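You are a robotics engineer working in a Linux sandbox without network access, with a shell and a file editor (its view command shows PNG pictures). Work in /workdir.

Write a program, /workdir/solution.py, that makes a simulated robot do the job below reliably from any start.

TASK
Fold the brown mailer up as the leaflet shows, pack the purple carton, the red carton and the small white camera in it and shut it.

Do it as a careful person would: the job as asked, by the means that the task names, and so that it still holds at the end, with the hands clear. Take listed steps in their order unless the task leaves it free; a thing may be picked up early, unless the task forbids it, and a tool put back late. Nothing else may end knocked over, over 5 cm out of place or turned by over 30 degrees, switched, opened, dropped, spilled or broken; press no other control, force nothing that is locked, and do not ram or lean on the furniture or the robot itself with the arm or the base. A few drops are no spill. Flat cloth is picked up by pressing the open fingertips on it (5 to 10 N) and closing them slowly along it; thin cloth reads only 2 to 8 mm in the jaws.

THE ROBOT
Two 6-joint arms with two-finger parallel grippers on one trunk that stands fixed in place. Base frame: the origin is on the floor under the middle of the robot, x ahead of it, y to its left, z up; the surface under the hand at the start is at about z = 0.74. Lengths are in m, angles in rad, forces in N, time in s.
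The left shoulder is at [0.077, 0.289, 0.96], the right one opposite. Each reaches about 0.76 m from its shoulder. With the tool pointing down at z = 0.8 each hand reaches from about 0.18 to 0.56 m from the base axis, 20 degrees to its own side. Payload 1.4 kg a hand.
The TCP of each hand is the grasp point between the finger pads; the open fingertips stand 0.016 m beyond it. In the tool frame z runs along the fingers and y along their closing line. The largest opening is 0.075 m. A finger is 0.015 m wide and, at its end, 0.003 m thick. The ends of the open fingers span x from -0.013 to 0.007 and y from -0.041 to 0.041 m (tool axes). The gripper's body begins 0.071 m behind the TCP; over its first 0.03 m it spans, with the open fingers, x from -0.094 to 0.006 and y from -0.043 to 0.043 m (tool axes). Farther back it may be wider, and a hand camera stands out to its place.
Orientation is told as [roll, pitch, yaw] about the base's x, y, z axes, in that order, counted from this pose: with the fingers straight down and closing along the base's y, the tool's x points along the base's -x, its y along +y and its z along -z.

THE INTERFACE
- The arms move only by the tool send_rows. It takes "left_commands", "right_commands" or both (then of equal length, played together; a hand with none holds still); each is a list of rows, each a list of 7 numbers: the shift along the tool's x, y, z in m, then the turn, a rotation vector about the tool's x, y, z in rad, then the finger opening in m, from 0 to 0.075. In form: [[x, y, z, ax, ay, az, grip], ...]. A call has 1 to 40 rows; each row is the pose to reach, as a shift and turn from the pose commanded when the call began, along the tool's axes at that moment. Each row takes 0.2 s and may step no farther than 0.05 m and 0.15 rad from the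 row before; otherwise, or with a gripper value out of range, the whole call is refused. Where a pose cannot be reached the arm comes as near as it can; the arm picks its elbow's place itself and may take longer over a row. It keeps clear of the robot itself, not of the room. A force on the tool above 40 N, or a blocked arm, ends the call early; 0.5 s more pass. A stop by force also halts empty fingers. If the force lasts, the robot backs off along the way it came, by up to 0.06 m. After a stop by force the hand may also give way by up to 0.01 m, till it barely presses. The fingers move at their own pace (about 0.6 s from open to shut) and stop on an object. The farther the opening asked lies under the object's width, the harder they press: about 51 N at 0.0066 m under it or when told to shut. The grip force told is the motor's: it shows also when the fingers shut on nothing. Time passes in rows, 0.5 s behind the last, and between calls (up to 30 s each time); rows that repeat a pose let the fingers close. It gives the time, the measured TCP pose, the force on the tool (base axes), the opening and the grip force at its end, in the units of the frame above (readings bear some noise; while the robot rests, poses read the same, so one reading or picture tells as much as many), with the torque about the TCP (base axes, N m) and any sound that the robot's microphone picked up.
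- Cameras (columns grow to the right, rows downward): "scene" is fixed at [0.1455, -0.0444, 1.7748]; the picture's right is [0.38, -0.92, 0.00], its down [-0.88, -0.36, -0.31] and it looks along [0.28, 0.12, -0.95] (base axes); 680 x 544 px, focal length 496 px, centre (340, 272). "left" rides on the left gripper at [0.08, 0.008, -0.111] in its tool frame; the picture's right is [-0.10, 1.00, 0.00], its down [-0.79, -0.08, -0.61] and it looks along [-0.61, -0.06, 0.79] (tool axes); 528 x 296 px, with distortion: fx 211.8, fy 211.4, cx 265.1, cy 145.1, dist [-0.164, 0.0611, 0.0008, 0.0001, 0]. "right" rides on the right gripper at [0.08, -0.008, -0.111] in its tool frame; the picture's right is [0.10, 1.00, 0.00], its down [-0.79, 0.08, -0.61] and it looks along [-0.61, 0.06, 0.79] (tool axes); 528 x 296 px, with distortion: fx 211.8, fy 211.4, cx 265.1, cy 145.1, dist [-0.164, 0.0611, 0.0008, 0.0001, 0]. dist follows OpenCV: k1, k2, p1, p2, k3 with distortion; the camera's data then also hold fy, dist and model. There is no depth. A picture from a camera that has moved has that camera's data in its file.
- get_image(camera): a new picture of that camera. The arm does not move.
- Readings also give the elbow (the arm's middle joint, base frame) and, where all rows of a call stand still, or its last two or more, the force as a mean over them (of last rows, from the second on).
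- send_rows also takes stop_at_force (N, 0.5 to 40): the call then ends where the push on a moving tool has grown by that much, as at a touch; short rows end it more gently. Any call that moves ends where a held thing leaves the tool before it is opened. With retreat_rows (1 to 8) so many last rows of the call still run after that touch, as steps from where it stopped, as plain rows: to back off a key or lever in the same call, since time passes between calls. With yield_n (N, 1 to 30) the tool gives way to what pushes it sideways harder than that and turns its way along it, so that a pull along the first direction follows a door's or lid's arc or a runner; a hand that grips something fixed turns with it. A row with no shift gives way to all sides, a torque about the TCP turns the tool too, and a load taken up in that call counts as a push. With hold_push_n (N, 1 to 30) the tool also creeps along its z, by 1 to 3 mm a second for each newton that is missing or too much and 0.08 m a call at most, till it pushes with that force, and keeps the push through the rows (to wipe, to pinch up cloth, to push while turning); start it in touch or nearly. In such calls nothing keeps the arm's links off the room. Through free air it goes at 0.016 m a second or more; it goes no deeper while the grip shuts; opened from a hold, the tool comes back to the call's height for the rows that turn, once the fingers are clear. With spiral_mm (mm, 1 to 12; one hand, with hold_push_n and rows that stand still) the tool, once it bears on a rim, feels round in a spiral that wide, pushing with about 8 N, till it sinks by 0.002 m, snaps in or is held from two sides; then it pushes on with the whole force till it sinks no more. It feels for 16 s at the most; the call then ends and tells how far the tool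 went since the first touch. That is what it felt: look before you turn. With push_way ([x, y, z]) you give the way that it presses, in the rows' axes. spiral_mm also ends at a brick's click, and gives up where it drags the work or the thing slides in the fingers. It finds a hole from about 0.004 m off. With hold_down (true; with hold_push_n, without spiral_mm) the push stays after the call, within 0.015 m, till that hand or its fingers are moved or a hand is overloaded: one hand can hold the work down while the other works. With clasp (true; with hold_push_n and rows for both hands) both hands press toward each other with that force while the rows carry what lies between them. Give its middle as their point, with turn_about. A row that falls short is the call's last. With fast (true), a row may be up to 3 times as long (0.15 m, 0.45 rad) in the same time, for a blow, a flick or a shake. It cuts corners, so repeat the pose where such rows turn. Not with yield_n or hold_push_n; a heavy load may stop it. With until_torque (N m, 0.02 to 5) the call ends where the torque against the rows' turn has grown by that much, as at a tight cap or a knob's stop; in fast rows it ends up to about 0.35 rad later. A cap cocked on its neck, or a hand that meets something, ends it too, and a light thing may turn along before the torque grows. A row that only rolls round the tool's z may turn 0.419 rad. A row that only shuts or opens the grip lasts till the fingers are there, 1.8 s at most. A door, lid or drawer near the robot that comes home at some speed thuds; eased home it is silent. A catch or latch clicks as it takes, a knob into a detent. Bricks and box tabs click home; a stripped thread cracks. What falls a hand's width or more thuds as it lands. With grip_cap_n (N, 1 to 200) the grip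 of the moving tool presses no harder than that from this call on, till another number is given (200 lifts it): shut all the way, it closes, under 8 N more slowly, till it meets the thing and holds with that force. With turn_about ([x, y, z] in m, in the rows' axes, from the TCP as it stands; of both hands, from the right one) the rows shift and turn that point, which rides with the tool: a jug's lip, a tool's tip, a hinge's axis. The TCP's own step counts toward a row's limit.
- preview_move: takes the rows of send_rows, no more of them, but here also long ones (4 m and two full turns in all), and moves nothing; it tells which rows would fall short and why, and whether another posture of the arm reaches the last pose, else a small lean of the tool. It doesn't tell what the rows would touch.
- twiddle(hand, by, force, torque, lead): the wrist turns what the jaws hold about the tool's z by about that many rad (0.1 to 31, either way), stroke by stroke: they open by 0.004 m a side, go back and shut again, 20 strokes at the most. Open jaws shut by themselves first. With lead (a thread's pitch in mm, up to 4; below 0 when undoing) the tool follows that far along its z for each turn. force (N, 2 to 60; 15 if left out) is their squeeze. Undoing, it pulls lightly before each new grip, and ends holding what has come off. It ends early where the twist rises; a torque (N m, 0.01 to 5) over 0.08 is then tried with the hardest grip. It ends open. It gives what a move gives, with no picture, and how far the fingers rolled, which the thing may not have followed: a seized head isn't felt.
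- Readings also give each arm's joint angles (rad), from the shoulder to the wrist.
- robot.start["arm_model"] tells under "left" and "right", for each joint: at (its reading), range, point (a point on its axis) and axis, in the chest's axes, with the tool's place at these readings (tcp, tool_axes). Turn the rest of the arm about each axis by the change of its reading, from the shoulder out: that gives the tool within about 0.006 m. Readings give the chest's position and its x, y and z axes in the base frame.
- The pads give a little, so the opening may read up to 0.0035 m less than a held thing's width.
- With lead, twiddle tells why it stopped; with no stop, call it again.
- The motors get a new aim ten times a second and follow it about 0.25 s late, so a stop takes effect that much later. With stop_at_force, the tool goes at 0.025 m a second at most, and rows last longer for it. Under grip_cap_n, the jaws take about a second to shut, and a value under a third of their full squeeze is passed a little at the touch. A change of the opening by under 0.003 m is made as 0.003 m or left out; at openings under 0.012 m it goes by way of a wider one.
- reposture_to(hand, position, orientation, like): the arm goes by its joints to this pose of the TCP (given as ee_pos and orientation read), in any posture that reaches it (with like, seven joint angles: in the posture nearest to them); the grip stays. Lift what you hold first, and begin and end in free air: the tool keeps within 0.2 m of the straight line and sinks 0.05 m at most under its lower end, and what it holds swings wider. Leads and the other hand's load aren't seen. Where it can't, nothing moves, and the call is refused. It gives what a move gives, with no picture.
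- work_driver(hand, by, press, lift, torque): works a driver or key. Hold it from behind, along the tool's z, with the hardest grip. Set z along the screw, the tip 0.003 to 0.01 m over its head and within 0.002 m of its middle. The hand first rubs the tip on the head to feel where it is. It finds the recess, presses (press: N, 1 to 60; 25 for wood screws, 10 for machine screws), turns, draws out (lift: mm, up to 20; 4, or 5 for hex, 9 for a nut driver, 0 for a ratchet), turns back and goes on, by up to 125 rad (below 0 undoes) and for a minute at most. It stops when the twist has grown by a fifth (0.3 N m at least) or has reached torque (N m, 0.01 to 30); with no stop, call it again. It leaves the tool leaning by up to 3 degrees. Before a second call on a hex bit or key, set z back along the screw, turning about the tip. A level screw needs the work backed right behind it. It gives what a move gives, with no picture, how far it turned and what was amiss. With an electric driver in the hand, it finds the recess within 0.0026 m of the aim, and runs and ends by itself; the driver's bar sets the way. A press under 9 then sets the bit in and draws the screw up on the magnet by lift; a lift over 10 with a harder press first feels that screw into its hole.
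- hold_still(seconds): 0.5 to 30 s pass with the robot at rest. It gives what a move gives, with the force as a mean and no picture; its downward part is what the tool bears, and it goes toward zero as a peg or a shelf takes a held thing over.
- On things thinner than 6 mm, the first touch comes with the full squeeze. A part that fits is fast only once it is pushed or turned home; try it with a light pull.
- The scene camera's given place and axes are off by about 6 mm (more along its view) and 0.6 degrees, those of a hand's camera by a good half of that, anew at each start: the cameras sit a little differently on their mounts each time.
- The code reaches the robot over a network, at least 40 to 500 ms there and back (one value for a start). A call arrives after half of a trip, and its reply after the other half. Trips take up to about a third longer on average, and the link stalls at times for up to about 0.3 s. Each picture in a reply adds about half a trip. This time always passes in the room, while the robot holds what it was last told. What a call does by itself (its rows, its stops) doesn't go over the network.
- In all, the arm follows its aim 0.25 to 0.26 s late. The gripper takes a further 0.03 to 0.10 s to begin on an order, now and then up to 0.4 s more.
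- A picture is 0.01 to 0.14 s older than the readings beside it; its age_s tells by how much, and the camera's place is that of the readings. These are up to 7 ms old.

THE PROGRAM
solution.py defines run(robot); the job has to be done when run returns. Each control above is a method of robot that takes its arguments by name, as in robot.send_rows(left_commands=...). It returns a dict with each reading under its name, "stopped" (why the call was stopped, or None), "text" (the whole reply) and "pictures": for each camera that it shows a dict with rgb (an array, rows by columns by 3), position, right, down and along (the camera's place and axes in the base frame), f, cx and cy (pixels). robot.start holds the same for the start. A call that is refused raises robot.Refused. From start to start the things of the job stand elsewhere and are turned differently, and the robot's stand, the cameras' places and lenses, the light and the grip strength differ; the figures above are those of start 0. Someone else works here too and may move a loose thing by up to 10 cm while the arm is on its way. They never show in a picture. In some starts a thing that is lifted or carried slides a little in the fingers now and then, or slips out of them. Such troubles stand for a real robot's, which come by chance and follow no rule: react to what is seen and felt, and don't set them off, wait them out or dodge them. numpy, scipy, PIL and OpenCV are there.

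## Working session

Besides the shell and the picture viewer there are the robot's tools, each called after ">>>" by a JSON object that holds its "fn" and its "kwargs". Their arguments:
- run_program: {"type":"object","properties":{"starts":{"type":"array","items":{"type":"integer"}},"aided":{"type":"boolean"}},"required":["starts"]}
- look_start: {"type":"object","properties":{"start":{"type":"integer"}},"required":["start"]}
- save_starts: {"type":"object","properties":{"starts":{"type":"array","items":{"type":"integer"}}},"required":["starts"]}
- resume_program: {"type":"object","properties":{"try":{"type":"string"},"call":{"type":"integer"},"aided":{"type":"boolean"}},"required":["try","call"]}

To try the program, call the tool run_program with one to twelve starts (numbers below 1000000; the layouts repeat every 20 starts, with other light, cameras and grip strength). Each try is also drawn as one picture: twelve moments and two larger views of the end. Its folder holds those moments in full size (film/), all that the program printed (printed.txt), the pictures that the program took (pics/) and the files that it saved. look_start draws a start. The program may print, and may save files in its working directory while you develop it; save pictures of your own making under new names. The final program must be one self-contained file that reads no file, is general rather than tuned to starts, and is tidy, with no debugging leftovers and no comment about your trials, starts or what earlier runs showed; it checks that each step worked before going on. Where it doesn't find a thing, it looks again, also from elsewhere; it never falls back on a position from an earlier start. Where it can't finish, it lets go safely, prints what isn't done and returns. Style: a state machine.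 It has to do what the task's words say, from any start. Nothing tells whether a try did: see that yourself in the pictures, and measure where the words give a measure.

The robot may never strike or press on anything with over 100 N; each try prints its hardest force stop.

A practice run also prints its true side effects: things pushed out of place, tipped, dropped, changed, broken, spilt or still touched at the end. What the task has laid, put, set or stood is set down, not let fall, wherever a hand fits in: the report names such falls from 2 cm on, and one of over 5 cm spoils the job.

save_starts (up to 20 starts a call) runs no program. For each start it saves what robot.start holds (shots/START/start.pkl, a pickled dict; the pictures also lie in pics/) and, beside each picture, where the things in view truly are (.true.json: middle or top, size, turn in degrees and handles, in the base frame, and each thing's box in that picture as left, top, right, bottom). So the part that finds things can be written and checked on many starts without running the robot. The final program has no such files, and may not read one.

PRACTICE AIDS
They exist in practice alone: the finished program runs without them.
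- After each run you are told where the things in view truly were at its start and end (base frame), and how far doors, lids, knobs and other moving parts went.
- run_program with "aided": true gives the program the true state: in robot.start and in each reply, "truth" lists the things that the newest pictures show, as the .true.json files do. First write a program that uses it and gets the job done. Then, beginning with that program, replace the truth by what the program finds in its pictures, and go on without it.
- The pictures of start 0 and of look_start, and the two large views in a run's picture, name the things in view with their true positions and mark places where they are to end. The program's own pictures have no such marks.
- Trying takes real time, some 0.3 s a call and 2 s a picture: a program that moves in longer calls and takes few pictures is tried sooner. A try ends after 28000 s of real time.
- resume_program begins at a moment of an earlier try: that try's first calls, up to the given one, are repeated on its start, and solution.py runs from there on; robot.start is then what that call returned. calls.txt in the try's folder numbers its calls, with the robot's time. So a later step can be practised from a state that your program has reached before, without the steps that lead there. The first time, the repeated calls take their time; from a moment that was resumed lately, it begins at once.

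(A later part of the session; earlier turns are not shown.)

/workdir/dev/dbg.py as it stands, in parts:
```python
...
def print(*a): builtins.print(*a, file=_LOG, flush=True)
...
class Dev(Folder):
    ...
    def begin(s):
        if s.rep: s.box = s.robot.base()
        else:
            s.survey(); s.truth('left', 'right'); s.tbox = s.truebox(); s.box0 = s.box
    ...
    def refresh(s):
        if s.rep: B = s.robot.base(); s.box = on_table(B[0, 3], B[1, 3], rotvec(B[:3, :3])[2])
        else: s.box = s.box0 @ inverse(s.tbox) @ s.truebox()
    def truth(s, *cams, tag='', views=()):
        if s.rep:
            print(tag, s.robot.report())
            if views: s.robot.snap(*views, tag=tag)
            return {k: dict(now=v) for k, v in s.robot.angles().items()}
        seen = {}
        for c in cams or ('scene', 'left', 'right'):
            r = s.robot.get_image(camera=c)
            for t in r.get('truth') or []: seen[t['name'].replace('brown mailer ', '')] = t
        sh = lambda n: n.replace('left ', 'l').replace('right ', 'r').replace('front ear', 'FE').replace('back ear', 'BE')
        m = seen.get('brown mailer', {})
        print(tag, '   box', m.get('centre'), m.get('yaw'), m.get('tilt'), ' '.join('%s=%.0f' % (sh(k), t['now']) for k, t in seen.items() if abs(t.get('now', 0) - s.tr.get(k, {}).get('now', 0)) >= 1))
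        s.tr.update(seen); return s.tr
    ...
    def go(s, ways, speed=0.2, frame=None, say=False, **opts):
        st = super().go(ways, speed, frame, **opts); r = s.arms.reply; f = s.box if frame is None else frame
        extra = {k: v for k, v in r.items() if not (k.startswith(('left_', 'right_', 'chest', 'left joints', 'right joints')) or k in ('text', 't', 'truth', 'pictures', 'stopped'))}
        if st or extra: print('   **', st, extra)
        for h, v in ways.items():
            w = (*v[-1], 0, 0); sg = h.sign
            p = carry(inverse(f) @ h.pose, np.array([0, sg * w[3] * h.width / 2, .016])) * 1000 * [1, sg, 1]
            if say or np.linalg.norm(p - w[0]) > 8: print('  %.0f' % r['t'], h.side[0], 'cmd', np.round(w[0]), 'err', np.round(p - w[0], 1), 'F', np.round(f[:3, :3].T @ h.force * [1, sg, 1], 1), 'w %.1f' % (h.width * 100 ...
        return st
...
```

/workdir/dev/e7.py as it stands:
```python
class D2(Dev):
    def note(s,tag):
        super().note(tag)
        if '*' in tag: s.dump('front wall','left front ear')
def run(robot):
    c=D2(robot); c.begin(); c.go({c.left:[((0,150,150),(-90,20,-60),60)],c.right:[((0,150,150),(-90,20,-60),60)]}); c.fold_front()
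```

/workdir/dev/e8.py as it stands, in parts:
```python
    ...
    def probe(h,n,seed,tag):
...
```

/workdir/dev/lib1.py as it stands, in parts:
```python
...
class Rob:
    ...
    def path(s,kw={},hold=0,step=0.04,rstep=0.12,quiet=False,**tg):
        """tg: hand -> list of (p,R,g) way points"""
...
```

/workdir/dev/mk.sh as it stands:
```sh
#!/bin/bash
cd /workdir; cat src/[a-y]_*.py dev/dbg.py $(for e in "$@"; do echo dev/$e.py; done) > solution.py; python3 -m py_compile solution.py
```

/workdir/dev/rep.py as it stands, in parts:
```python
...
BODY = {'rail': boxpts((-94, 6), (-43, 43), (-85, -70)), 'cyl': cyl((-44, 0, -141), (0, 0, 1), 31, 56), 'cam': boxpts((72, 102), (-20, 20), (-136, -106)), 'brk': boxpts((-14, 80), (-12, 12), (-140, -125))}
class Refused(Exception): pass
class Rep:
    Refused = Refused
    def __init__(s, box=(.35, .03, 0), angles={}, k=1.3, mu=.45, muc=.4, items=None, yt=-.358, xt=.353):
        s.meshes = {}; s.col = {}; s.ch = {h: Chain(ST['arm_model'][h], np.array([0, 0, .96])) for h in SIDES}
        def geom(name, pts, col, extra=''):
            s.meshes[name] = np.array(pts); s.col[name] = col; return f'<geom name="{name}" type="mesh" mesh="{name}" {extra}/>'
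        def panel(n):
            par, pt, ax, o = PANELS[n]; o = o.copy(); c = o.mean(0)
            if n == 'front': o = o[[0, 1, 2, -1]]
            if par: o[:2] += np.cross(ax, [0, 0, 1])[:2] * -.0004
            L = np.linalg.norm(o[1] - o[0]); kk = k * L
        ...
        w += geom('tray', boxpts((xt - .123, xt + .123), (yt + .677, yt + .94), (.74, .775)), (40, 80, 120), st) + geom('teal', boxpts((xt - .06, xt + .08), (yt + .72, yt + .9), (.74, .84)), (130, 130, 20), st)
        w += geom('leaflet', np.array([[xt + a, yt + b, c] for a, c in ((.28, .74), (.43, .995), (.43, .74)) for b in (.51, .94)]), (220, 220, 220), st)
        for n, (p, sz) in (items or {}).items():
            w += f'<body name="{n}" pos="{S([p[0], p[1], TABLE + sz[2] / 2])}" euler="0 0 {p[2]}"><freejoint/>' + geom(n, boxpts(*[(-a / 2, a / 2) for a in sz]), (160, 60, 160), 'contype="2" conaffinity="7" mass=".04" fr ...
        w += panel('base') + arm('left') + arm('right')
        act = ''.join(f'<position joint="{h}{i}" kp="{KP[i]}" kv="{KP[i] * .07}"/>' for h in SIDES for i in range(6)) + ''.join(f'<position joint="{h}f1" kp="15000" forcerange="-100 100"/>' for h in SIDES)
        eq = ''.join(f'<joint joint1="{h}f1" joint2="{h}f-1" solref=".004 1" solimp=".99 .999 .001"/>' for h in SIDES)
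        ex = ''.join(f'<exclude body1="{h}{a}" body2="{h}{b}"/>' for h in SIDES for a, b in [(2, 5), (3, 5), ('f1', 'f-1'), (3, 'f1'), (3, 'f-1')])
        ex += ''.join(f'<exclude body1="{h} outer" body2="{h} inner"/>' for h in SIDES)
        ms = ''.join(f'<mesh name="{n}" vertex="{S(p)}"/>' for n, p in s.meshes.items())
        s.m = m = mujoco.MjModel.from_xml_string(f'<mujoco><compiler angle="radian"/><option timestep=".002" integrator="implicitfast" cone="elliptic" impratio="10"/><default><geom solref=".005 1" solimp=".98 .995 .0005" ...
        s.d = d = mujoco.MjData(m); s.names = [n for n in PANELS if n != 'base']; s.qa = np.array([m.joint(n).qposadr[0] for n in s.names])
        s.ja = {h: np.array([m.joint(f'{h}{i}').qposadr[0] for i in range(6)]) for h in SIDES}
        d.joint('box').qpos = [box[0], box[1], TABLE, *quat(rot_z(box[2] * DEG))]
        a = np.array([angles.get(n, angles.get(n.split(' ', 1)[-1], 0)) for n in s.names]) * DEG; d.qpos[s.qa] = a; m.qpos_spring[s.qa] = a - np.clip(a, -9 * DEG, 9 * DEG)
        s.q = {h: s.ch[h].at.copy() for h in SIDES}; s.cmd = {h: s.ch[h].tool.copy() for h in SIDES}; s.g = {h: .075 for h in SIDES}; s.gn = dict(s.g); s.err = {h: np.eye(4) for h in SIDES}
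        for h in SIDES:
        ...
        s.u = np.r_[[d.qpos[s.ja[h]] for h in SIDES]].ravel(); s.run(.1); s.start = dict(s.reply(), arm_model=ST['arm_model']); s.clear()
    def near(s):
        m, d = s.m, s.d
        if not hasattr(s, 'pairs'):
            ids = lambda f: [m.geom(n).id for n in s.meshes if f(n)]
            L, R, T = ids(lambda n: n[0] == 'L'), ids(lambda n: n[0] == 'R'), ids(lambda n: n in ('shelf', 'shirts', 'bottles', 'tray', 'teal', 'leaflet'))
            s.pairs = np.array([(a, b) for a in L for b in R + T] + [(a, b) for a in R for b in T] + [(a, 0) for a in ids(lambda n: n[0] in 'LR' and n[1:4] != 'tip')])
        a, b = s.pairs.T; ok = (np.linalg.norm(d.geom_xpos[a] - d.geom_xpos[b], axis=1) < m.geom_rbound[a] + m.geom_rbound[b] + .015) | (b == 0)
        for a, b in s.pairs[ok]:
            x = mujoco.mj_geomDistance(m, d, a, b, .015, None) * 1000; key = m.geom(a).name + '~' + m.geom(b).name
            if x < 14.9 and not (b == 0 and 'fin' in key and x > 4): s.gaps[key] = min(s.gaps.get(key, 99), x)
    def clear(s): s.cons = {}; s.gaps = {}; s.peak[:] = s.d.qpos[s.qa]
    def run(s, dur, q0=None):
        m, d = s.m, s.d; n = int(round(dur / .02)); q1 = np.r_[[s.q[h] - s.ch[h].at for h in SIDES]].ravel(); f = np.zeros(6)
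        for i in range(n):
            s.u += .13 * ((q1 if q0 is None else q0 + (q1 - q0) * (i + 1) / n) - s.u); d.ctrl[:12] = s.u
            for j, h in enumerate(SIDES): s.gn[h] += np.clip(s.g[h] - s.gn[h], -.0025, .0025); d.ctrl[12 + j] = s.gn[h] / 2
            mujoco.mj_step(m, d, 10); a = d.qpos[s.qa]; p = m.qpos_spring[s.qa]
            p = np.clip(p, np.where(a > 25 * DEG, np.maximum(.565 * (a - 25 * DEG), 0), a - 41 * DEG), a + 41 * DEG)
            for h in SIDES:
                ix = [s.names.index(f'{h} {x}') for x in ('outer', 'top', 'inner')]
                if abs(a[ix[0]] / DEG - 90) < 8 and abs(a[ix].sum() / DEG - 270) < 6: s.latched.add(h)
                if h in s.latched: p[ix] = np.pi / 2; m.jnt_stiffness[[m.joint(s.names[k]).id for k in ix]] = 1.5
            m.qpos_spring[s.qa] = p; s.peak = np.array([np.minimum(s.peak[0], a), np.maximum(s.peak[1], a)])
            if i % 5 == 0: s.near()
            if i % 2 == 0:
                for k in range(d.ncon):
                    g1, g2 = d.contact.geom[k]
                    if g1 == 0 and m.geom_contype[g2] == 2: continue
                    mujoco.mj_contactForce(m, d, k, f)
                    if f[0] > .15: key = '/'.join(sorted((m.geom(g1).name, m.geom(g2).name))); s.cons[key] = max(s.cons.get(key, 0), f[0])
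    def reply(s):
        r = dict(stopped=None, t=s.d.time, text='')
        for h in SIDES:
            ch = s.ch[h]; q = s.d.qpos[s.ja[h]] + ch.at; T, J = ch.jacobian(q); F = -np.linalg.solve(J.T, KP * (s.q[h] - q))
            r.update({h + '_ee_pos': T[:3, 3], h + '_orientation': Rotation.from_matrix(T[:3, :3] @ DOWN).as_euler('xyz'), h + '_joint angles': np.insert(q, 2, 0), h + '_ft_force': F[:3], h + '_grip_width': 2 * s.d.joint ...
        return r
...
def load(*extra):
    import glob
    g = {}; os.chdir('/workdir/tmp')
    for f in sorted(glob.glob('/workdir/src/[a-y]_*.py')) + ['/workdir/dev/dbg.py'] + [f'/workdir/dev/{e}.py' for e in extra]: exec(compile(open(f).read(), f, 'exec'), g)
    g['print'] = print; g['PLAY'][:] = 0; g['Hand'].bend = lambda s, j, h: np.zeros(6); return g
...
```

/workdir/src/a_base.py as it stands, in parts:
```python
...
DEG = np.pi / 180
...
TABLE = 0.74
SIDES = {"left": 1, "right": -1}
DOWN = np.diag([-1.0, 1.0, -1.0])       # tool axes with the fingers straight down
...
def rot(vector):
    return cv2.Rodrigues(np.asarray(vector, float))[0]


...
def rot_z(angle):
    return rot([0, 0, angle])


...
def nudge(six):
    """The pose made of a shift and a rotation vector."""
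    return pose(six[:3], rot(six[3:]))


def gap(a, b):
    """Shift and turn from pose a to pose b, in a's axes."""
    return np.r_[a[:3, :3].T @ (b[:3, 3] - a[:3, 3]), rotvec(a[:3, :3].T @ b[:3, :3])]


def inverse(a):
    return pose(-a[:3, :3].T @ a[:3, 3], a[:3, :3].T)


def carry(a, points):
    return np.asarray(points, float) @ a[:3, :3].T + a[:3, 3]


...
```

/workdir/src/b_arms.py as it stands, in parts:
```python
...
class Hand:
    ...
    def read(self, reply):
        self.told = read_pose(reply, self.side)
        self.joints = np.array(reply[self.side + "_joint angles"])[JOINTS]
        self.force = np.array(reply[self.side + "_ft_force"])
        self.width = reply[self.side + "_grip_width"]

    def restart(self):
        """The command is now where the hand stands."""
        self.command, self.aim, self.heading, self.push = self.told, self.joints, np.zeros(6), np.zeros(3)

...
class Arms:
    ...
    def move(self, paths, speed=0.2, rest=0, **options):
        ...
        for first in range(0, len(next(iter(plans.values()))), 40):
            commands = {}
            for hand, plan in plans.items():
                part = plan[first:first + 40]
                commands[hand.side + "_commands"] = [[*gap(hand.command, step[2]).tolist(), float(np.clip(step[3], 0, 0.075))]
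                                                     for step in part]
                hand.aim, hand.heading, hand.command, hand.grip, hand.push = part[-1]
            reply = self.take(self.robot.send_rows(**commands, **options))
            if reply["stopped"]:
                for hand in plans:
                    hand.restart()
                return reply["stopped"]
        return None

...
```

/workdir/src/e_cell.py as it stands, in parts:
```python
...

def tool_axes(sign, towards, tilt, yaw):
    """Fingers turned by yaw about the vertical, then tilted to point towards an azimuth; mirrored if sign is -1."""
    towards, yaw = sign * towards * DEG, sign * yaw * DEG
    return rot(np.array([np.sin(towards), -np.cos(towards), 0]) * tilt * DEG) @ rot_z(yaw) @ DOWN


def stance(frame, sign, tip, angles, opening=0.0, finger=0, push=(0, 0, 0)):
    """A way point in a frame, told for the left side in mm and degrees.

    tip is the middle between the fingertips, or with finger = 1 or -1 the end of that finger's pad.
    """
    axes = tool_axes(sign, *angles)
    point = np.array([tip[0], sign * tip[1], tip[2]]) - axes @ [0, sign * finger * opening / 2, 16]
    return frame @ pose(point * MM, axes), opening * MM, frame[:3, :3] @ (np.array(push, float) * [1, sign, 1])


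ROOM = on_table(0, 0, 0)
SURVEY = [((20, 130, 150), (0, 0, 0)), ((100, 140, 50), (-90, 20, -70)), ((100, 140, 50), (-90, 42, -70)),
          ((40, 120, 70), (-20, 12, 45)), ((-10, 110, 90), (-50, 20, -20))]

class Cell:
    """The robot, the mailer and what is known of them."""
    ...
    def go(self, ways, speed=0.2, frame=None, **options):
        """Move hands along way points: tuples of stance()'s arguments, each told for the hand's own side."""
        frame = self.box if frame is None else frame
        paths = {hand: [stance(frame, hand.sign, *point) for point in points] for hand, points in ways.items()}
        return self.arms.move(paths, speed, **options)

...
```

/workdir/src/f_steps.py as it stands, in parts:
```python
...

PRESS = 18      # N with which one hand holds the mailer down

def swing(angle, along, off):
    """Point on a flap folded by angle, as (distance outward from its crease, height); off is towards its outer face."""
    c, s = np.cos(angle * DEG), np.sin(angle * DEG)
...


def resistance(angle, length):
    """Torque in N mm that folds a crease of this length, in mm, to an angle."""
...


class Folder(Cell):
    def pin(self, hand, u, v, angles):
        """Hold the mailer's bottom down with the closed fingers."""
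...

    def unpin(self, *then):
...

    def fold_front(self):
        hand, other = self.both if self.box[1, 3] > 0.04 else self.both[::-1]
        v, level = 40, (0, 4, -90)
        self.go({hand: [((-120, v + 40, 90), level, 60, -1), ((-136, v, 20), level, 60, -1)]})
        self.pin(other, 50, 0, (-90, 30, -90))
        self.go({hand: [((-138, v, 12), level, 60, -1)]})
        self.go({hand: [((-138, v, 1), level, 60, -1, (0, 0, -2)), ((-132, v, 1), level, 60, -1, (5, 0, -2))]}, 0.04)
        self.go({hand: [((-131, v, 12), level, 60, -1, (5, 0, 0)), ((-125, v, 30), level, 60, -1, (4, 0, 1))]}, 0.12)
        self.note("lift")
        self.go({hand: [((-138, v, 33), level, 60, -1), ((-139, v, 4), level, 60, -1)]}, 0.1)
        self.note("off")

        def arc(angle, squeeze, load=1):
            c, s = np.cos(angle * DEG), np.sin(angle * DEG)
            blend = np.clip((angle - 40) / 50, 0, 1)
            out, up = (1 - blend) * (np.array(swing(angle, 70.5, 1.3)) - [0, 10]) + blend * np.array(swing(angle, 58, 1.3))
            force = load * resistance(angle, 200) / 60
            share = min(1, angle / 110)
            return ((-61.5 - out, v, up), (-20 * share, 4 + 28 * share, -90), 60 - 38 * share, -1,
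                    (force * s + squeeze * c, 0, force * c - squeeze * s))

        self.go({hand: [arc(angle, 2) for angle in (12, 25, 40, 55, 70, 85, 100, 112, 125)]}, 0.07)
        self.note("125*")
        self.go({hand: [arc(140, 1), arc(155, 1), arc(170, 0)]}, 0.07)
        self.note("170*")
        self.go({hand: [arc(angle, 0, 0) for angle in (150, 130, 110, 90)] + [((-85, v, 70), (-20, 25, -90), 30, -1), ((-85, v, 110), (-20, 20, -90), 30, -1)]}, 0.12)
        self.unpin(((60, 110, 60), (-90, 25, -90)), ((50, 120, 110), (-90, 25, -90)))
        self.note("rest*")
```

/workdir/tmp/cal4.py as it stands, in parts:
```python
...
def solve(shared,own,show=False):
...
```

```bash
cd /workdir && cat > tmp/an1.py <<'E'
import sys,re,pickle,glob; sys.path.insert(0,'/workdir/dev'); sys.argv=['']
from rep import *
data,am=pickle.load(open(sorted(glob.glob('/workdir/runs/012*'))[-1]+'/probe.pkl','rb'))
r=Rep(); m,d=r.m,r.d
L=[n for n in r.meshes if n[0]=='L']; R=[n for n in r.meshes if n[0]=='R']
def dist(q,w):
    for h in SIDES:
        d.qpos[r.ja[h]]=q[h]-r.ch[h].at
        for sg in (1,-1): d.joint(f'{h}f{sg}').qpos=w[h]/2
    mujoco.mj_kinematics(m,d)
    return sorted((round(mujoco.mj_geomDistance(m,d,m.geom(a).id,m.geom(b).id,.2,None)*1000),a+'~'+b) for a in L for b in R)
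out={}
for i,e in enumerate(data):
    g=re.search(r'would meet the other arm; short by ([\d.]+) m and ([\d.]+) rad',e['text']); h=e['side']; o='left' if h=='right' else 'right'
    sp=gap(e['start'],e['target'])
    f=1-float(g[1])/np.linalg.norm(sp[:3]) if g else 1
    if not g and 'short' in e['text']: continue
    q=r.ch[h].solve(e['start']@nudge(sp*f),e['q'])
    D=dist({h:q,o:e['oq']},{h:.06,o:e['ow']})
    out.setdefault((e['tag'],bool(g)),[]).append(D[0])
for k,v in out.items(): print(k,' '.join('%d:%s'%x for x in sorted(v)[:40 if k[1] else 6]))
print([ (re.search(r'by ([\d.]+) m',a['text']) or [0,0])[1] for a in data[:12]],[ (re.search(r'by ([\d.]+) m',a['text']) or [0,0])[1] for a in data[40:52]])
print([a['text'] for a in data if 'short' not in a['text']][:1])
E
python3 tmp/an1.py
```

```text
('free', True) -15:Lrail~Rfin- -11:Lrail~Rfin+ -7:Lrail~Rfin- -5:Lrail~Rfin+ -3:Lfin-~Rfin- -3:Lfin-~Rfin- -3:Lrail~Rtip- -2:Lrail~Rfin- 0:Lcyl~Rcyl 0:Lcyl~Rcyl 0:Lcyl~Rfin+ 0:Lcyl~Rfin- 0:Lfin+~Rcyl 0:Lfin+~Rfin- 0:Lfin+~Rfin- 0:Lfin+~Rrail 0:Lfin-~Rfin+ 0:Lfin-~Rfin+ 0:Lfore~Rfin+ 0:Lj4~Rj5 0:Lj4~Rj5 0:Lj4~Rrail 0:Lj5~Rcyl 0:Lrail~Rfin+ 0:Lrail~Rfin- 3:Lrail~Rfin+ 5:Lrail~Rfin- 11:Lj4~Rj5 15:Lj4~Rj5
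('free', False) 0:Lcyl~Rrail 0:Lcyl~Rrail 0:Lfin+~Rtip+ 0:Lfore~Rrail 0:Lj5~Rj5 7:Lrail~Rfin+
('press', True) -35:Lrail~Rfin- -28:Lj5~Rrail -27:Lj5~Rfin- -22:Lrail~Rfin+ -21:Lj4~Rj5 -21:Lj4~Rj5 -21:Lrail~Rfin+ -20:Lj5~Rfin+ -20:Lrail~Rfin- -16:Lj4~Rj5 -11:Lrail~Rfin+ -10:Lfore~Rj5 -9:Lj5~Rfin+ -3:Lrail~Rfin- -2:Lj5~Rfin- 0:Lcyl~Rj5 0:Lcyl~Rrail 0:Lfin-~Rcyl 0:Lfin-~Rfin+ 0:Lfore~Rbrk 0:Lfore~Rcyl 0:Lfore~Rj5 0:Lrail~Rfin+ 0:Ltip+~Rcyl 5:Lj4~Rj5 6:Lfore~Rj5 7:Lj4~Rj5 8:Lj4~Rj5 20:Lj4~Rfin+ 27:Lfore~Rj5
('press', False) -29:Lj5~Rrail -23:Lj5~Rrail 0:Lfin+~Rfin+ 0:Lrail~Rrail 5:Lrail~Rfin+ 20:Lrail~Rrail
('b', True) -26:Lrail~Rfin- -21:Lfin-~Rrail -18:Lrail~Rfin+ -16:Lfin-~Rfin- -12:Lfin-~Rfin- -12:Lrail~Rfin- -9:Lrail~Rfin- -7:Lrail~Rfin- -4:Lfin-~Rfin- -4:Lrail~Rfin- 0:Lbrk~Rfore 0:Lbrk~Rj5 0:Lcam~Rfin- 0:Lcyl~Rfin- 0:Lcyl~Rfin- 0:Lcyl~Rj5 0:Lcyl~Rrail 0:Lfin+~Rj5 0:Lfin-~Rfin+ 0:Lfin-~Rfin- 0:Lfore~Rfin+ 0:Lj4~Rj5 0:Lrail~Rfin- 0:Lrail~Rfin- 0:Lrail~Rfin- 0:Lrail~Rj5 0:Lrail~Rrail 1:Lj5~Rrail 2:Lj5~Rrail 2:Lj5~Rrail 3:Lrail~Rfin- 4:Lj4~Rj5 7:Lj5~Rfin- 9:Lj5~Rj5 10:Lj4~Rj5 10:Lj5~Rrail 12:Lj5~Rj5
('b', False) -22:Lcyl~Rcam -18:Lfin-~Rfin- -2:Lfin-~Rfin- -1:Lfin-~Rfin- 0:Lcyl~Rfore 0:Lfin+~Rcam
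('c', True) -40:Lrail~Rrail -33:Lfin-~Rfin- -32:Lfin-~Rrail -27:Lfin-~Rrail -6:Lfin-~Rrail -6:Lrail~Rrail -4:Lrail~Rrail -2:Lfin+~Rrail -2:Lfin-~Rrail 0:Lcam~Rcyl 0:Lcyl~Rcyl 0:Lcyl~Rfin+ 0:Lcyl~Rfin- 0:Lcyl~Rj5 0:Lcyl~Rrail 0:Lfin+~Rfin- 0:Lfin+~Rrail 0:Lfin-~Rcyl 0:Lfin-~Rcyl 0:Lfin-~Rj4 0:Lfin-~Rrail 0:Lfin-~Rtip- 0:Lj5~Rbrk 0:Lj5~Rcyl 0:Lj5~Rfin- 0:Lj5~Rj4 0:Lj5~Rj5 0:Lrail~Rbrk 0:Lrail~Rcam 0:Lrail~Rrail 0:Ltip+~Rfin- 4:Lfin+~Rrail 6:Lj5~Rj5 6:Lj5~Rj5 7:Lj5~Rj4 7:Lj5~Rj5 8:Lj5~Rj5 9:Lj5~Rj5 10:Lj5~Rj4 10:Lj5~Rj5
('c', False) -12:Lrail~Rcam 0:Lbrk~Rfin- 0:Lcyl~Rfin- 0:Lfin+~Rbrk 0:Lj5~Rfin- 28:Lj5~Rj4
('d', True) -12:Lcam~Rj5 0:Lbrk~Rj4 0:Lcyl~Rj4 0:Lcyl~Rj4 0:Lcyl~Rj4 0:Lfin+~Rcyl 0:Lfin+~Rcyl 0:Lfin+~Rcyl 0:Lfin-~Rcyl 0:Lfin-~Rcyl 0:Lfin-~Rj5 0:Lfin-~Rj5 0:Lfin-~Rj5 0:Lfin-~Rrail 0:Lrail~Rcyl 0:Lrail~Rj5 0:Lrail~Rj5 8:Lfin-~Rj5 9:Lfin-~Rj5 9:Lfin-~Rj5 10:Lfin-~Rj5 10:Lfin-~Rj5 11:Lfin-~Rj5 12:Lfin-~Rj5 14:Lfin-~Rj5 15:Lfin-~Rj5 15:Lfin-~Rj5 16:Lfin-~Rj5 16:Lfin-~Rj5 17:Lfin-~Rj5 19:Lfin-~Rj5 19:Lfin-~Rj5 20:Lfin-~Rj5 20:Lfin-~Rj5 20:Lfin-~Rj5 20:Lfin-~Rj5 20:Lfin-~Rj5 20:Lfin-~Rj5 20:Lfin-~Rj5 20:Lfin-~Rj5
('d', False) 0:Lcyl~Rfin+ 0:Ltip+~Rfin+ 21:Lcam~Rfin+
['0.073', '0.12', '0.073', '0.024', '0.094', 0, '0.095', '0.024', 0, 0, '0.067', '0.041'] ['0.042', '0.069', '0.044', '0.035', '0.085', 0, '0.07', '0.011', '0.089', '0.08', '0.047', 0]
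['every row is in reach']
```

```bash
cd /workdir && python3 - <<'E'
s=open('dev/rep.py').read()
s=s.replace("class Refused(Exception): pass","""from scipy.optimize import nnls
def hulldist(A, B):
    c = A.mean(0); M = np.zeros((5, len(A) + len(B))); M[:3, :len(A)] = (A - c).T; M[:3, len(A):] = (c - B).T; M[3, :len(A)] = 10; M[4, len(A):] = 10
    return nnls(M, np.array([0, 0, 0, 10., 10]), maxiter=500)[1]
class Refused(Exception): pass""")
s=s.replace("    def clear(s):","    def pts(s, n, d=None):\n        b = (d or s.d).body(s.m.geom(n).bodyid[0]); return s.meshes[n] @ b.xmat.reshape(3, 3).T + b.xpos\n    def clear(s):")
open('dev/rep.py','w').write(s)
s=open('tmp/an1.py').read()
s=s.replace("return sorted((round(mujoco.mj_geomDistance(m,d,m.geom(a).id,m.geom(b).id,.2,None)*1000),a+'~'+b) for a in L for b in R)","return sorted((round(hulldist(r.pts(a),r.pts(b))*1000),a[1:]+'~'+b[1:]) for a in L for b in R)")
s=s.replace("o:e['oq']}","o:r.ch[o].solve(e['ocmd'],e['oq'])}").replace("out.setdefault((e['tag'],bool(g)),[]).append(D[0])","out.setdefault((e['tag'],bool(g)),[]).append([x for x in D if 'fin' not in x[1] and 'tip' not in x[1]][0] if len(sys.argv)<2 else D[0]); e['D']=D")
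s=s[:s.index('print([ (re')]
open('tmp/an1.py','w').write(s)
E
python3 tmp/an1.py; which gcc cc
```

```text
('free', True) 0:fore~j5 3:j5~rail 4:fore~j5 4:fore~j5 5:j4~j5 5:j4~j5 6:j4~j5 6:j5~rail 7:fore~j5 7:j5~rail 8:j5~rail 10:j4~j5 10:j4~j5 11:j4~j5 12:j4~j5 12:j4~rail 13:j4~j5 13:j4~j5 14:j4~j5 14:j5~rail 14:j5~rail 16:j4~j5 16:j4~rail 17:j5~rail 17:j5~rail 20:fore~j5 22:j5~rail 24:j4~rail 32:j5~rail
('free', False) 16:rail~rail 19:rail~rail 26:j4~j5 29:j4~j5 31:fore~j5 35:fore~j5
('press', True) 0:fore~j5 0:fore~j5 0:fore~j5 0:fore~j5 0:fore~j5 0:fore~j5 1:fore~j5 2:fore~j5 5:fore~j5 6:fore~j5 6:j4~rail 8:fore~j5 9:fore~j5 9:fore~j5 11:fore~j5 11:fore~rail 14:j4~rail 15:fore~j5 16:fore~rail 16:j4~rail 18:fore~rail 19:fore~rail 19:fore~rail 20:fore~rail 22:fore~j5 23:fore~rail 25:j4~rail 39:j4~rail 40:fore~rail 52:j5~rail
('press', False) 23:j4~rail 24:fore~j5 25:j4~cam 26:fore~j5 26:fore~rail 28:fore~j5
('b', True) 0:j5~rail 1:brk~rail 2:j5~cyl 2:j5~j5 2:j5~j5 2:j5~j5 2:j5~rail 3:j5~j5 3:j5~j5 3:j5~j5 3:j5~rail 4:j4~j5 4:j5~j5 4:j5~j5 4:j5~rail 5:j4~j5 5:j5~j5 5:j5~j5 5:j5~j5 5:j5~j5 5:j5~rail 6:j4~j5 6:j5~j5 6:j5~j5 6:j5~j5 7:j5~j5 7:j5~j5 7:j5~rail 7:j5~rail 8:j5~j5 9:j4~j5 9:j5~j5 10:j5~rail 10:rail~cyl 11:j5~rail 14:cyl~rail 15:j5~j5
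('b', False) 0:cyl~cam 0:rail~rail 5:j5~cyl 5:rail~cam 9:rail~cam 17:rail~rail
('c', True) 0:cyl~cyl 0:cyl~rail 0:rail~cyl 0:rail~rail 0:rail~rail 0:rail~rail 1:j5~j5 2:j5~j5 2:j5~j5 2:rail~rail 3:j5~j5 3:j5~j5 3:j5~j5 3:j5~j5 3:j5~j5 3:j5~j5 4:j5~j4 4:j5~j5 4:j5~j5 4:j5~j5 4:j5~j5 4:j5~j5 4:j5~j5 4:j5~j5 4:j5~j5 4:j5~j5 4:rail~cyl 5:j5~j5 5:j5~j5 5:j5~j5 6:j5~j5 7:j5~j4 8:j5~cyl 8:j5~j5 8:rail~rail 9:j5~j5 12:j5~j4 12:j5~j4 13:j5~j4 14:j5~j4
('c', False) 0:rail~brk 18:j5~rail 23:j5~j4 30:j5~j4 33:rail~cyl 33:rail~rail
('d', True) 0:brk~j5 18:rail~j5 18:rail~j5 18:rail~j5 18:rail~j5 18:rail~j5 19:rail~j5 19:rail~j5 19:rail~j5 19:rail~j5 19:rail~j5 19:rail~j5 20:rail~j5 20:rail~j5 20:rail~j5 20:rail~j5 20:rail~j5 20:rail~j5 20:rail~j5 20:rail~j5 20:rail~j5 20:rail~j5 20:rail~j5 20:rail~j5 21:rail~j5 21:rail~j5 21:rail~j5 21:rail~j5 22:rail~j5 22:rail~j5 22:rail~j5 22:rail~j5 22:rail~j5 22:rail~j5 22:rail~j5 22:rail~j5 23:rail~j5 23:rail~j5 23:rail~j5 23:rail~j5
('d', False) 18:cam~rail 23:cam~rail 45:fore~j5which: no gcc in (/usr/local/sbin:/usr/local/bin:/usr/sbin:/usr/bin:/sbin:/bin)
which: no cc in (/usr/local/sbin:/usr/local/bin:/usr/sbin:/usr/bin:/sbin:/bin)
```

```bash
cd /workdir
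python3 - <<'E'
s=open('dev/rep.py').read()
a=s.index('    def near(s):'); b=s.index('    def pts(s')
s=s[:a]+'''    def near(s):
        m = s.m
        if not hasattr(s, 'pairs'):
            L, R, T = [[n for n in s.meshes if f(n)] for f in (lambda n: n[0] == 'L', lambda n: n[0] == 'R', lambda n: n in ('shelf', 'shirts', 'bottles', 'tray', 'teal', 'leaflet'))]
            s.pairs = [(a, b, .025 if any(x[1:] in ('j4', 'j5', 'fore') for x in (a, b)) else .010) for a in L for b in R] + [(a, b, .012) for a in L + R for b in T]
            s.pid = np.array([(m.geom(a).id, m.geom(b).id) for a, b, _ in s.pairs]); s.d2 = mujoco.MjData(m); s.arm = [n for n in L + R if n[1:4] != 'tip']
        s.d2.qpos[:] = s.d.qpos
        for h in SIDES: s.d2.qpos[s.ja[h]] = s.q[h] - s.ch[h].at
        mujoco.mj_kinematics(m, s.d2); a, b = s.pid.T
        for d in (s.d, s.d2):
            P = {}
            for i in np.nonzero(np.linalg.norm(d.geom_xpos[a] - d.geom_xpos[b], axis=1) < m.geom_rbound[a] + m.geom_rbound[b] + .025)[0]:
                x, y, lim = s.pairs[i]
                if d is s.d2 and y[0] != 'R' and y != 'shelf': continue
                for n in (x, y):
                    if n not in P: P[n] = s.pts(n, d); P[n] = (P[n], P[n].min(0), P[n].max(0))
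                if max((P[x][1] - P[y][2]).max(), (P[y][1] - P[x][2]).max()) > lim: continue
                g = hulldist(P[x][0], P[y][0]); key = x + '~' + y
                if g < lim: s.gaps[key] = min(s.gaps.get(key, 99), g * 1000)
        for n in s.arm:
            g = s.pts(n)[:, 2].min() - TABLE
            if g < (.004 if 'fin' in n else .012): s.gaps[n + '~table'] = min(s.gaps.get(n + '~table', 99), g * 1000)
'''+s[b:]
s=s.replace("if i % 5 == 0: s.near()","if i % 10 == 9: s.near()")
s=s.replace("ex += ''.join(f'<exclude body1=\"{h} outer\"","ex += ''.join(f'<exclude body1=\"base\" body2=\"{h} {e} ear\"/>' for h in SIDES for e in ('front', 'back') if not earbase)\n        ex += ''.join(f'<exclude body1=\"{h} outer\"").replace("items=None,","items=None, earbase=False,")
open('dev/rep.py','w').write(s)
s=open('src/b_arms.py').read()
s=s.replace('''            if reply["stopped"]:
                for hand in plans:
                    hand.restart()
                return reply["stopped"]
''','''            stopped = reply["stopped"] or next((f"{key}: {reply[key]}" for key in reply if "out of reach" in key), None)
            if stopped:
                for hand in plans:
                    hand.restart()
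                return stopped
''')
open('src/b_arms.py','w').write(s)
s=open('src/f_steps.py').read()
s=s.replace("v, level = 40, (0, 4, -90)","v, level = VF, (-70, SIDE, -90)").replace("self.pin(other, 50, 0, (-90, 30, -90))","self.pin(other, 50, VH, (-90, TH, -90))").replace("(-20 * share, 4 + 28 * share, -90)","(-70 + 40 * share, SIDE + (32 - SIDE) * share, -90)").replace("self.box[1, 3] > 0.04","LEFT")
s=s.replace("PRESS = 18 ","VF, SIDE, VH, TH, LEFT = 45, 12, 0, 25, 1\nPRESS = 18 ")
open('src/f_steps.py','w').write(s)
E
cat > dev/r2.py <<'E'
SETUP=dict(box=(.36,.03,0))
def run(robot):
    c=Dev(robot); c.begin(); c.fold_front()
E
python3 dev/rep.py r2 {-0.05,0.04,0.13},QUIET=1,LEFT={0,1}
```

```text
== -0.05,QUIET=1,LEFT=0
rest*     box 360 -50 z-0 yaw 0 | front=92[-0..171] lFE=-9[-25..0] rFE=-9[-25..0] | Ltip+/base:8 Ltip-/base:8 Rtip-/table:12 Rtip-/front:9 lFE/louter:13 rFE/router:13 !Lj4~Rj5=20 !Lrail~Rfin+=6 !Lfore~Rj5=17 !Lj4~Rrail=19 !Lj4~Rfin+=21 !Lrail~Rrail=5
== -0.05,QUIET=1,LEFT=1
rest*     box 360 -50 z-0 yaw -0 | front=91[-0..170] lFE=-9[-25..0] rFE=-9[-25..0] | Rtip-/base:11 Rtip+/base:11 Ltip-/table:13 Ltip-/front:9 lFE/louter:13 rFE/router:13 !Lj5~Rj4=14 !Lfin+~Rrail=0 !Lj5~Rfore=15 !Ltip+~Rrail=3 !Lfin-~Rrail=1 !Lrail~Rrail=4 !Lfin+~Rfin-=10 !Lrail~Rj4=21
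== 0.04,QUIET=1,LEFT=0
rest*     box 361 40 z-0 yaw 0 | front=91[-0..170] lFE=-9[-25..0] rFE=-9[-25..0] | Ltip+/base:9 Ltip-/base:9 Rtip-/table:12 Rtip-/front:9 rFE/router:13 lFE/louter:13 !Lj4~Rj5=14 !Lrail~Rfin+=0 !Lfore~Rj5=17 !Lrail~Rtip+=3 !Lrail~Rfin-=2 !Lrail~Rrail=4 !Lj4~Rrail=20
== 0.04,QUIET=1,LEFT=1
rest*     box 360 40 z-0 yaw -0 | front=92[-0..171] lFE=-9[-25..0] rFE=-9[-25..0] | Rtip-/base:8 Rtip+/base:8 Ltip-/table:12 Ltip-/front:9 lFE/louter:13 rFE/router:13 !Lj5~Rj4=19 !Lfin+~Rrail=3 !Lj5~Rfore=18 !Lrail~Rj4=19 !Lfin+~Rj4=22 !Lrail~Rrail=5
== 0.13,QUIET=1,LEFT=0
rest*     box 360 130 z-0 yaw 0 | front=91[-0..170] lFE=-9[-24..0] rFE=-9[-24..0] | Ltip+/base:11 Ltip-/base:10 Rtip-/table:8 Rtip-/front:9 lFE/louter:13 rFE/router:13 !Ltip-~Rj5=15 !Lfin-~Rj5=15 !Lrail~Rj5=19 !Lj4~Rj5=14 !Lrail~Rfin+=0 !Lfore~Rj5=11 !Lrail~Rtip+=0 !Lj4~Rrail=24 !Lrail~Rfin-=0 !Lfin-~Rfin+=3 !Lcyl~Rrail=4 !Lrail~Rrail=0 !Lrail~Rcyl=9 !Lcyl~Rfin+=9 !Lfin+~Rtip+=9 !Lfin-~Rtip+=6
== 0.13,QUIET=1,LEFT=1
rest*     box 360 130 z-0 yaw -0 | front=92[-0..172] lFE=-9[-26..0] rFE=-9[-26..0] | Rtip-/base:12 Rtip+/base:11 Ltip-/table:4 Ltip-/front:10 lFE/louter:13 rFE/router:13 !Lj5~Rj4=23 !Lj5~Rfore=22 !Lrail~Rj4=22 !Lfin+~Rj4=21 !Lrail~Rrail=6
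```

```bash
cd /workdir
python3 - <<'E'
s=open('src/e_cell.py').read()
a=s.index('def tool_axes'); b=s.index('def stance')
s=s[:a]+'''def tool_axes(sign, ahead, inward, yaw):
    """Fingers turned by yaw about the vertical, then tilted to point ahead and inward; mirrored if sign is -1."""
    return rot(np.array([-sign * inward, -ahead, 0]) * DEG) @ rot_z(sign * yaw * DEG) @ DOWN


'''+s[b:]
s=s.replace('(-90, 20, -70)','(0, 20, -70)').replace('(-90, 42, -70)','(0, 42, -70)').replace('(-20, 12, 45)','(11, 4, 45)').replace('(-50, 20, -20)','(13, 15, -20)')
open('src/e_cell.py','w').write(s)
s=open('src/f_steps.py').read()
s=s[:s.index('    def fold_front')].replace("VF, SIDE, VH, TH, LEFT = 45, 12, 0, 25, 1","VF, SIDE, VH, TH, LEFT = 50, 12, 5, 30, 1")+'''    def fold_front(self):
        hand, other = self.both if LEFT else self.both[::-1]
        v, level = VF, (4, SIDE, -90)
        self.go({hand: [((-110, v + 60, 90), level, 60, -1), ((-136, v + 10, 25), level, 60, -1)]})
        self.pin(other, 50, VH, (0, TH, -90))
        self.go({hand: [((-138, v, 12), level, 60, -1)]})
        self.go({hand: [((-138, v, 2), level, 60, -1, (0, 0, -2)), ((-132, v, 2), level, 60, -1, (5, 0, -2))]}, 0.04)
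        self.go({hand: [((-131, v, 12), level, 60, -1, (5, 0, 0)), ((-125, v, 30), level, 60, -1, (4, 0, 1))]}, 0.12)
        self.note("lift")
        self.go({hand: [((-138, v, 33), level, 60, -1), ((-139, v, 5), level, 60, -1)]}, 0.1)
        self.note("off")

        def arc(angle, squeeze, load=1):
            c, s = np.cos(angle * DEG), np.sin(angle * DEG)
            blend = np.clip((angle - 40) / 50, 0, 1)
            out, up = (1 - blend) * (np.array(swing(angle, 70.5, 1.3)) - [0, 10]) + blend * np.array(swing(angle, 58, 1.3))
            force = load * resistance(angle, 200) / 60
            share = min(1, angle / 110)
            return ((-61.5 - out, v, up + 2), (4 + 24 * share, SIDE + (30 - SIDE) * min(1, 1.5 * share), -90), 60 - 38 * share, -1,
                    (force * s + squeeze * c, 0, force * c - squeeze * s))

        self.go({hand: [arc(angle, 2) for angle in (12, 25, 40, 55, 70, 85, 100, 112, 125)]}, 0.07)
        self.note("125*")
        self.go({hand: [arc(140, 1), arc(155, 1), arc(170, 0)]}, 0.07)
        self.note("170*")
        self.go({hand: [arc(angle, 0, 0) for angle in (150, 130, 110, 90)] + [((-85, v, 70), (20, 25, -90), 30, -1), ((-85, v + 60, 110), (15, 20, -90), 30, -1)]}, 0.12)
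        self.unpin(((60, 110, 60), (0, 25, -90)), ((50, 120, 110), (0, 25, -90)))
        self.note("rest*")
'''
open('src/f_steps.py','w').write(s)
E
sed -i 's/(-90,20,-60)/(0,20,-60)/g' dev/e7.py
python3 dev/rep.py r2 {-0.05,0.04,0.13},QUIET=1,LEFT={0,1} | grep -v == | cut -d'|' -f1,2,3 | sed 's/| [LR]tip[^!]*/| /'
```

```text
rest*     box 360 -50 z-0 yaw 0 | front=91[-0..170] lFE=-9[-24..0] rFE=-9[-24..0] | 
rest*     box 360 -50 z-0 yaw -0 | front=91[-0..169] lFE=-9[-24..0] rFE=-9[-24..0] | !Lfin+~Rrail=7
rest*     box 360 40 z-0 yaw 0 | front=91[-0..169] lFE=-9[-24..0] rFE=-9[-24..0] | !Lrail~Rfin+=7
rest*     box 360 40 z-0 yaw -0 | front=91[-0..170] lFE=-9[-24..0] rFE=-9[-24..0] | 
rest*     box 360 130 z-0 yaw 0 | front=90[-0..169] lFE=-9[-24..0] rFE=-9[-24..0] | !Lrail~Rfin+=2
rest*     box 360 130 z0 yaw -0 | front=91[-0..171] lFE=-9[-25..0] rFE=-9[-25..0] | 
```

```bash
cd /workdir && sed -i 's/self.both if LEFT else/self.both if self.box[1, 3] > 0 else/' src/f_steps.py && sed -i "s/('text', 't', 'truth', 'pictures', 'stopped')/('text', 't', 'truth', 'pictures', 'stopped', 'stops so far')/" dev/dbg.py && dev/mk.sh e7
```

```text
(no output)
```

>>> {"fn": "run_program", "kwargs": {"starts": [11], "aided": true}}

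```text
start 11: the program ran to its end; ended at 45 s after 49 calls; force stops 0; side effects: none; picture: runs/013_start11/film.png
truly, at the start (base frame, m): brown mailer middle [0.369, 0.002, 0.741], turned -92.0 degrees; purple carton middle [0.495, -0.225, 0.748], turned -86.0 degrees; brown mailer inside top [0.373, 0.002, 0.743], turned -92.0 degrees; red carton middle [0.634, -0.232, 0.748], turned -119.0 degrees; small white camera middle [0.483, 0.225, 0.754], turned -85.0 degrees; brown mailer right wall top middle [0.363, -0.176, 0.741], turned to 0.0 degrees (shut 90.0, open 0.0); brown mailer right inner wall middle [0.362, -0.214, 0.741], turned to 0.0 degrees (shut 90.0, open 0.0); brown mailer left front ear middle [0.277, 0.133, 0.741], turned to -0.0 degrees (shut 90.0, open 0.0); brown mailer right outer wall middle [0.364, -0.137, 0.741], turned to 0.0 degrees (shut 90.0, open 0.0); brown mailer left outer wall middle [0.373, 0.141, 0.741], turned to 0.0 degrees (shut 90.0, open 0.0); brown mailer left wall top middle [0.375, 0.18, 0.741], turned to 0.0 degrees (shut 90.0, open 0.0); brown mailer left inner wall middle [0.376, 0.218, 0.741], turned to 0.0 degrees (shut 90.0, open 0.0); brown mailer right front ear middle [0.269, -0.122, 0.741], turned to -0.0 degrees (shut 90.0, open 0.0); brown mailer right back ear middle [0.46, -0.129, 0.741], turned to 0.0 degrees (shut 90.0, open 0.0); brown mailer front wall middle [0.272, 0.005, 0.741], turned to 0.0 degrees (shut 90.0, open 0.0); travel bottle middle [0.495, -0.32, 0.782], turned -115.0 degrees
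truly, at the end (base frame, m): brown mailer middle [0.371, 0.002, 0.741], turned -93.0 degrees; purple carton middle [0.495, -0.225, 0.748], turned -86.0 degrees; brown mailer inside top [0.375, 0.002, 0.743], turned -93.0 degrees; red carton middle [0.634, -0.232, 0.748], turned -119.0 degrees; small white camera middle [0.483, 0.225, 0.754], turned -85.0 degrees; brown mailer left front ear middle [0.281, 0.134, 0.742], turned to 0.0 degrees (shut 90.0, open 0.0); brown mailer right back ear middle [0.46, -0.13, 0.742], turned to 0.0 degrees (shut 90.0, open 0.0); brown mailer right outer wall middle [0.364, -0.136, 0.742], turned to 0.0 degrees (shut 90.0, open 0.0); brown mailer right wall top middle [0.362, -0.175, 0.742], turned to -0.0 degrees (shut 90.0, open 0.0); brown mailer left outer wall middle [0.377, 0.141, 0.742], turned to 0.1 degrees (shut 90.0, open 0.0); brown mailer right inner wall middle [0.361, -0.213, 0.742], turned to -0.0 degrees (shut 90.0, open 0.0); brown mailer left wall top middle [0.379, 0.18, 0.742], turned to -0.0 degrees (shut 90.0, open 0.0); brown mailer front wall middle [0.274, 0.007, 0.742], turned to 0.5 degrees (shut 90.0, open 0.0); brown mailer left inner wall middle [0.381, 0.218, 0.742], turned to -0.0 degrees (shut 90.0, open 0.0); brown mailer back wall middle [0.468, -0.002, 0.742], turned to 0.0 degrees (shut 90.0, open 0.0); brown mailer right lid wing middle [0.558, -0.125, 0.742], turned to 0.0 degrees (shut 90.0, open 0.0)
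truly, parts that move: brown mailer right wall top turns from 90 (shut) to 0 (open) degrees: 0 at the start, 0 to 0 on the way, -0 at the end; brown mailer right inner wall turns from 90 (shut) to 0 (open) degrees: 0 at the start, 0 to 0 on the way, -0 at the end; brown mailer left front ear turns from 90 (shut) to 0 (open) degrees: -0 at the start, -0 to -0 on the way, 0 at the end; brown mailer right outer wall turns from 90 (shut) to 0 (open) degrees: 0 at the start, 0 to 0.1 on the way, 0 at the end; brown mailer left outer wall turns from 90 (shut) to 0 (open) degrees: 0 at the start, 0 to 0.2 on the way, 0.1 at the end; brown mailer left wall top turns from 90 (shut) to 0 (open) degrees: 0 at the start, 0 to 0 on the way, -0 at the end; brown mailer left inner wall turns from 90 (shut) to 0 (open) degrees: 0 at the start, 0 to 0 on the way, -0 at the end; brown mailer right front ear turns from 90 (shut) to 0 (open) degrees: -0 at the start, -0 to -0 on the way, -0 at the end
```

```bash
cd /workdir && cat $(ls -d runs/* | tail -1)/out.txt | cut -c1-300
```

```text
    box [0.369, 0.002, 0.741] -92.0 0 
  31 l cmd [-125   50   30] err [ 24.4 -10.8   7.3] F [-0.5  0.2 -1.2] w 60.0
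lift    box [0.369, 0.002, 0.742] -92.0 0 
off    box [0.369, 0.002, 0.742] -92.0 0 
  37 l cmd [-29.  50.  52.] err [  1.4  15.  -10.1] F [-2.   0.9  0.5] w 21.9
125*    box [0.371, 0.002, 0.741] -93.0 0 
      front wall [-97.1  -0.1   2. ] {'moves': 'turns', 'axis': [0.05, 1.0, 0.0], 'pivot': [0.309, 0.005, 0.742], 'now': 0.5, 'shut_open': [90.0, 0.0]}
      left front ear [-96.8 127.1   2. ] {'handles': [[0.286, 0.156, 0.742]], 'moves': 'turns', 'axis': [1.0, -0.05, -0.01], 'pivot': [0.278, 0.107, 0.742], 'now': 0.0, 'shut_open': [90.0, 0.0]}
  39 l cmd [-5. 50. 15.] err [-23.5  22.1  -9.4] F [-12.5   7.2  28. ] w 21.9
170*    box [0.371, 0.002, 0.741] -93.0 0 
      front wall [-97.1  -0.1   2. ] {'moves': 'turns', 'axis': [0.05, 1.0, 0.0], 'pivot': [0.309, 0.005, 0.741], 'now': 0.5, 'shut_open': [90.0, 0.0]}
      left front ear [-96.8 127.1   2. ] {'handles': [[0.286, 0.156, 0.742]], 'moves': 'turns', 'axis': [1.0, -0.05, -0.01], 'pivot': [0.278, 0.107, 0.742], 'now': 0.0, 'shut_open': [90.0, 0.0]}
rest*    box [0.371, 0.002, 0.741] -93.0 0 
      front wall [-97.1  -0.1   2. ] {'moves': 'turns', 'axis': [0.05, 1.0, 0.0], 'pivot': [0.309, 0.005, 0.741], 'now': 0.5, 'shut_open': [90.0, 0.0]}
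      left front ear [-96.8 127.1   2. ] {'handles': [[0.286, 0.156, 0.742]], 'moves': 'turns', 'axis': [1.0, -0.05, -0.01], 'pivot': [0.278, 0.107, 0.742], 'now': 0.0, 'shut_open': [90.0, 0.0]}
```

```bash
cd /workdir && cat > dev/e9.py <<'E'
def run(robot):
    c=Dev(robot); c.begin(); c.go({c.left:[((0,150,150),(0,20,-60),60)],c.right:[((0,150,150),(0,20,-60),60)]})
    hand,other=c.both; v=50
    c.go({hand: [((-110, v + 60, 90), (4,12,-90), 60, -1), ((-136, v + 10, 25), (4,12,-90), 60, -1)]})
    c.pin(other, 50, 5, (0, 30, -90)); c.truth('left')
    def tip(): return np.round(carry(inverse(c.box)@hand.pose,[0,-hand.width/2,.016])*1000,1)
    def ang(): return [t['now'] for t in c.arms.reply.get('truth') or [] if 'front wall' in t['name']]
    go=lambda w,s: Cell.go(c,{hand:w},s)
    for i,(down,pre,ahead,side,sp) in enumerate([(2,5,4,12,.12),(4,5,4,12,.12),(4,8,4,12,.12),(4,5,4,0,.12),(4,8,4,0,.12),(4,8,8,0,.12),(6,8,4,12,.12),(4,8,4,12,.06),(4,8,-3,12,.12),(4,11,4,12,.12),(4,8,4,20,.12)]):
        L=(ahead,side,-90)
        go([((-140,v,25),L,60,-1),((-140,v,12),L,60,-1)],.15)
        go([((-140,v,2),L,60,-1,(0,0,-down))],.04); a=tip()
        go([((-132,v,2),L,60,-1,(down*.7,0,-down)),((-132,v,2),L,60,-1,(pre,0,-down))],.04); b=tip()
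        if i in (0,3): c.truth('left')
        go([((-131,v,12),L,60,-1,(pre,0,0)),((-126,v,28),L,60,-1,(pre*.7,0,1))],sp); d=tip(); an=ang()
        c.truth('left'); print((down,pre,ahead,side,sp),a,b,d,an)
        go([((-142,v,35),L,60,-1)],.15); c.truth('left'); c.refresh()
        go([((-120,v,35),L,60,-1),((-120,v,2),L,60,-1,(0,0,-3)),((-120,v,25),L,60,-1)],.1); c.truth('left')
E
sed -i "s/        print(tag, '   box', m.get('centre')/        if tag or s.changed(seen): print(tag, '   box', m.get('centre')/" dev/dbg.py
cat >> dev/dbg.py <<'E'
    def changed(s, seen): return any(abs(t.get('now', 0) - s.tr.get(k, {}).get('now', 0)) >= 1 for k, t in seen.items())
E
dev/mk.sh e9
```

```text
(no output)
```

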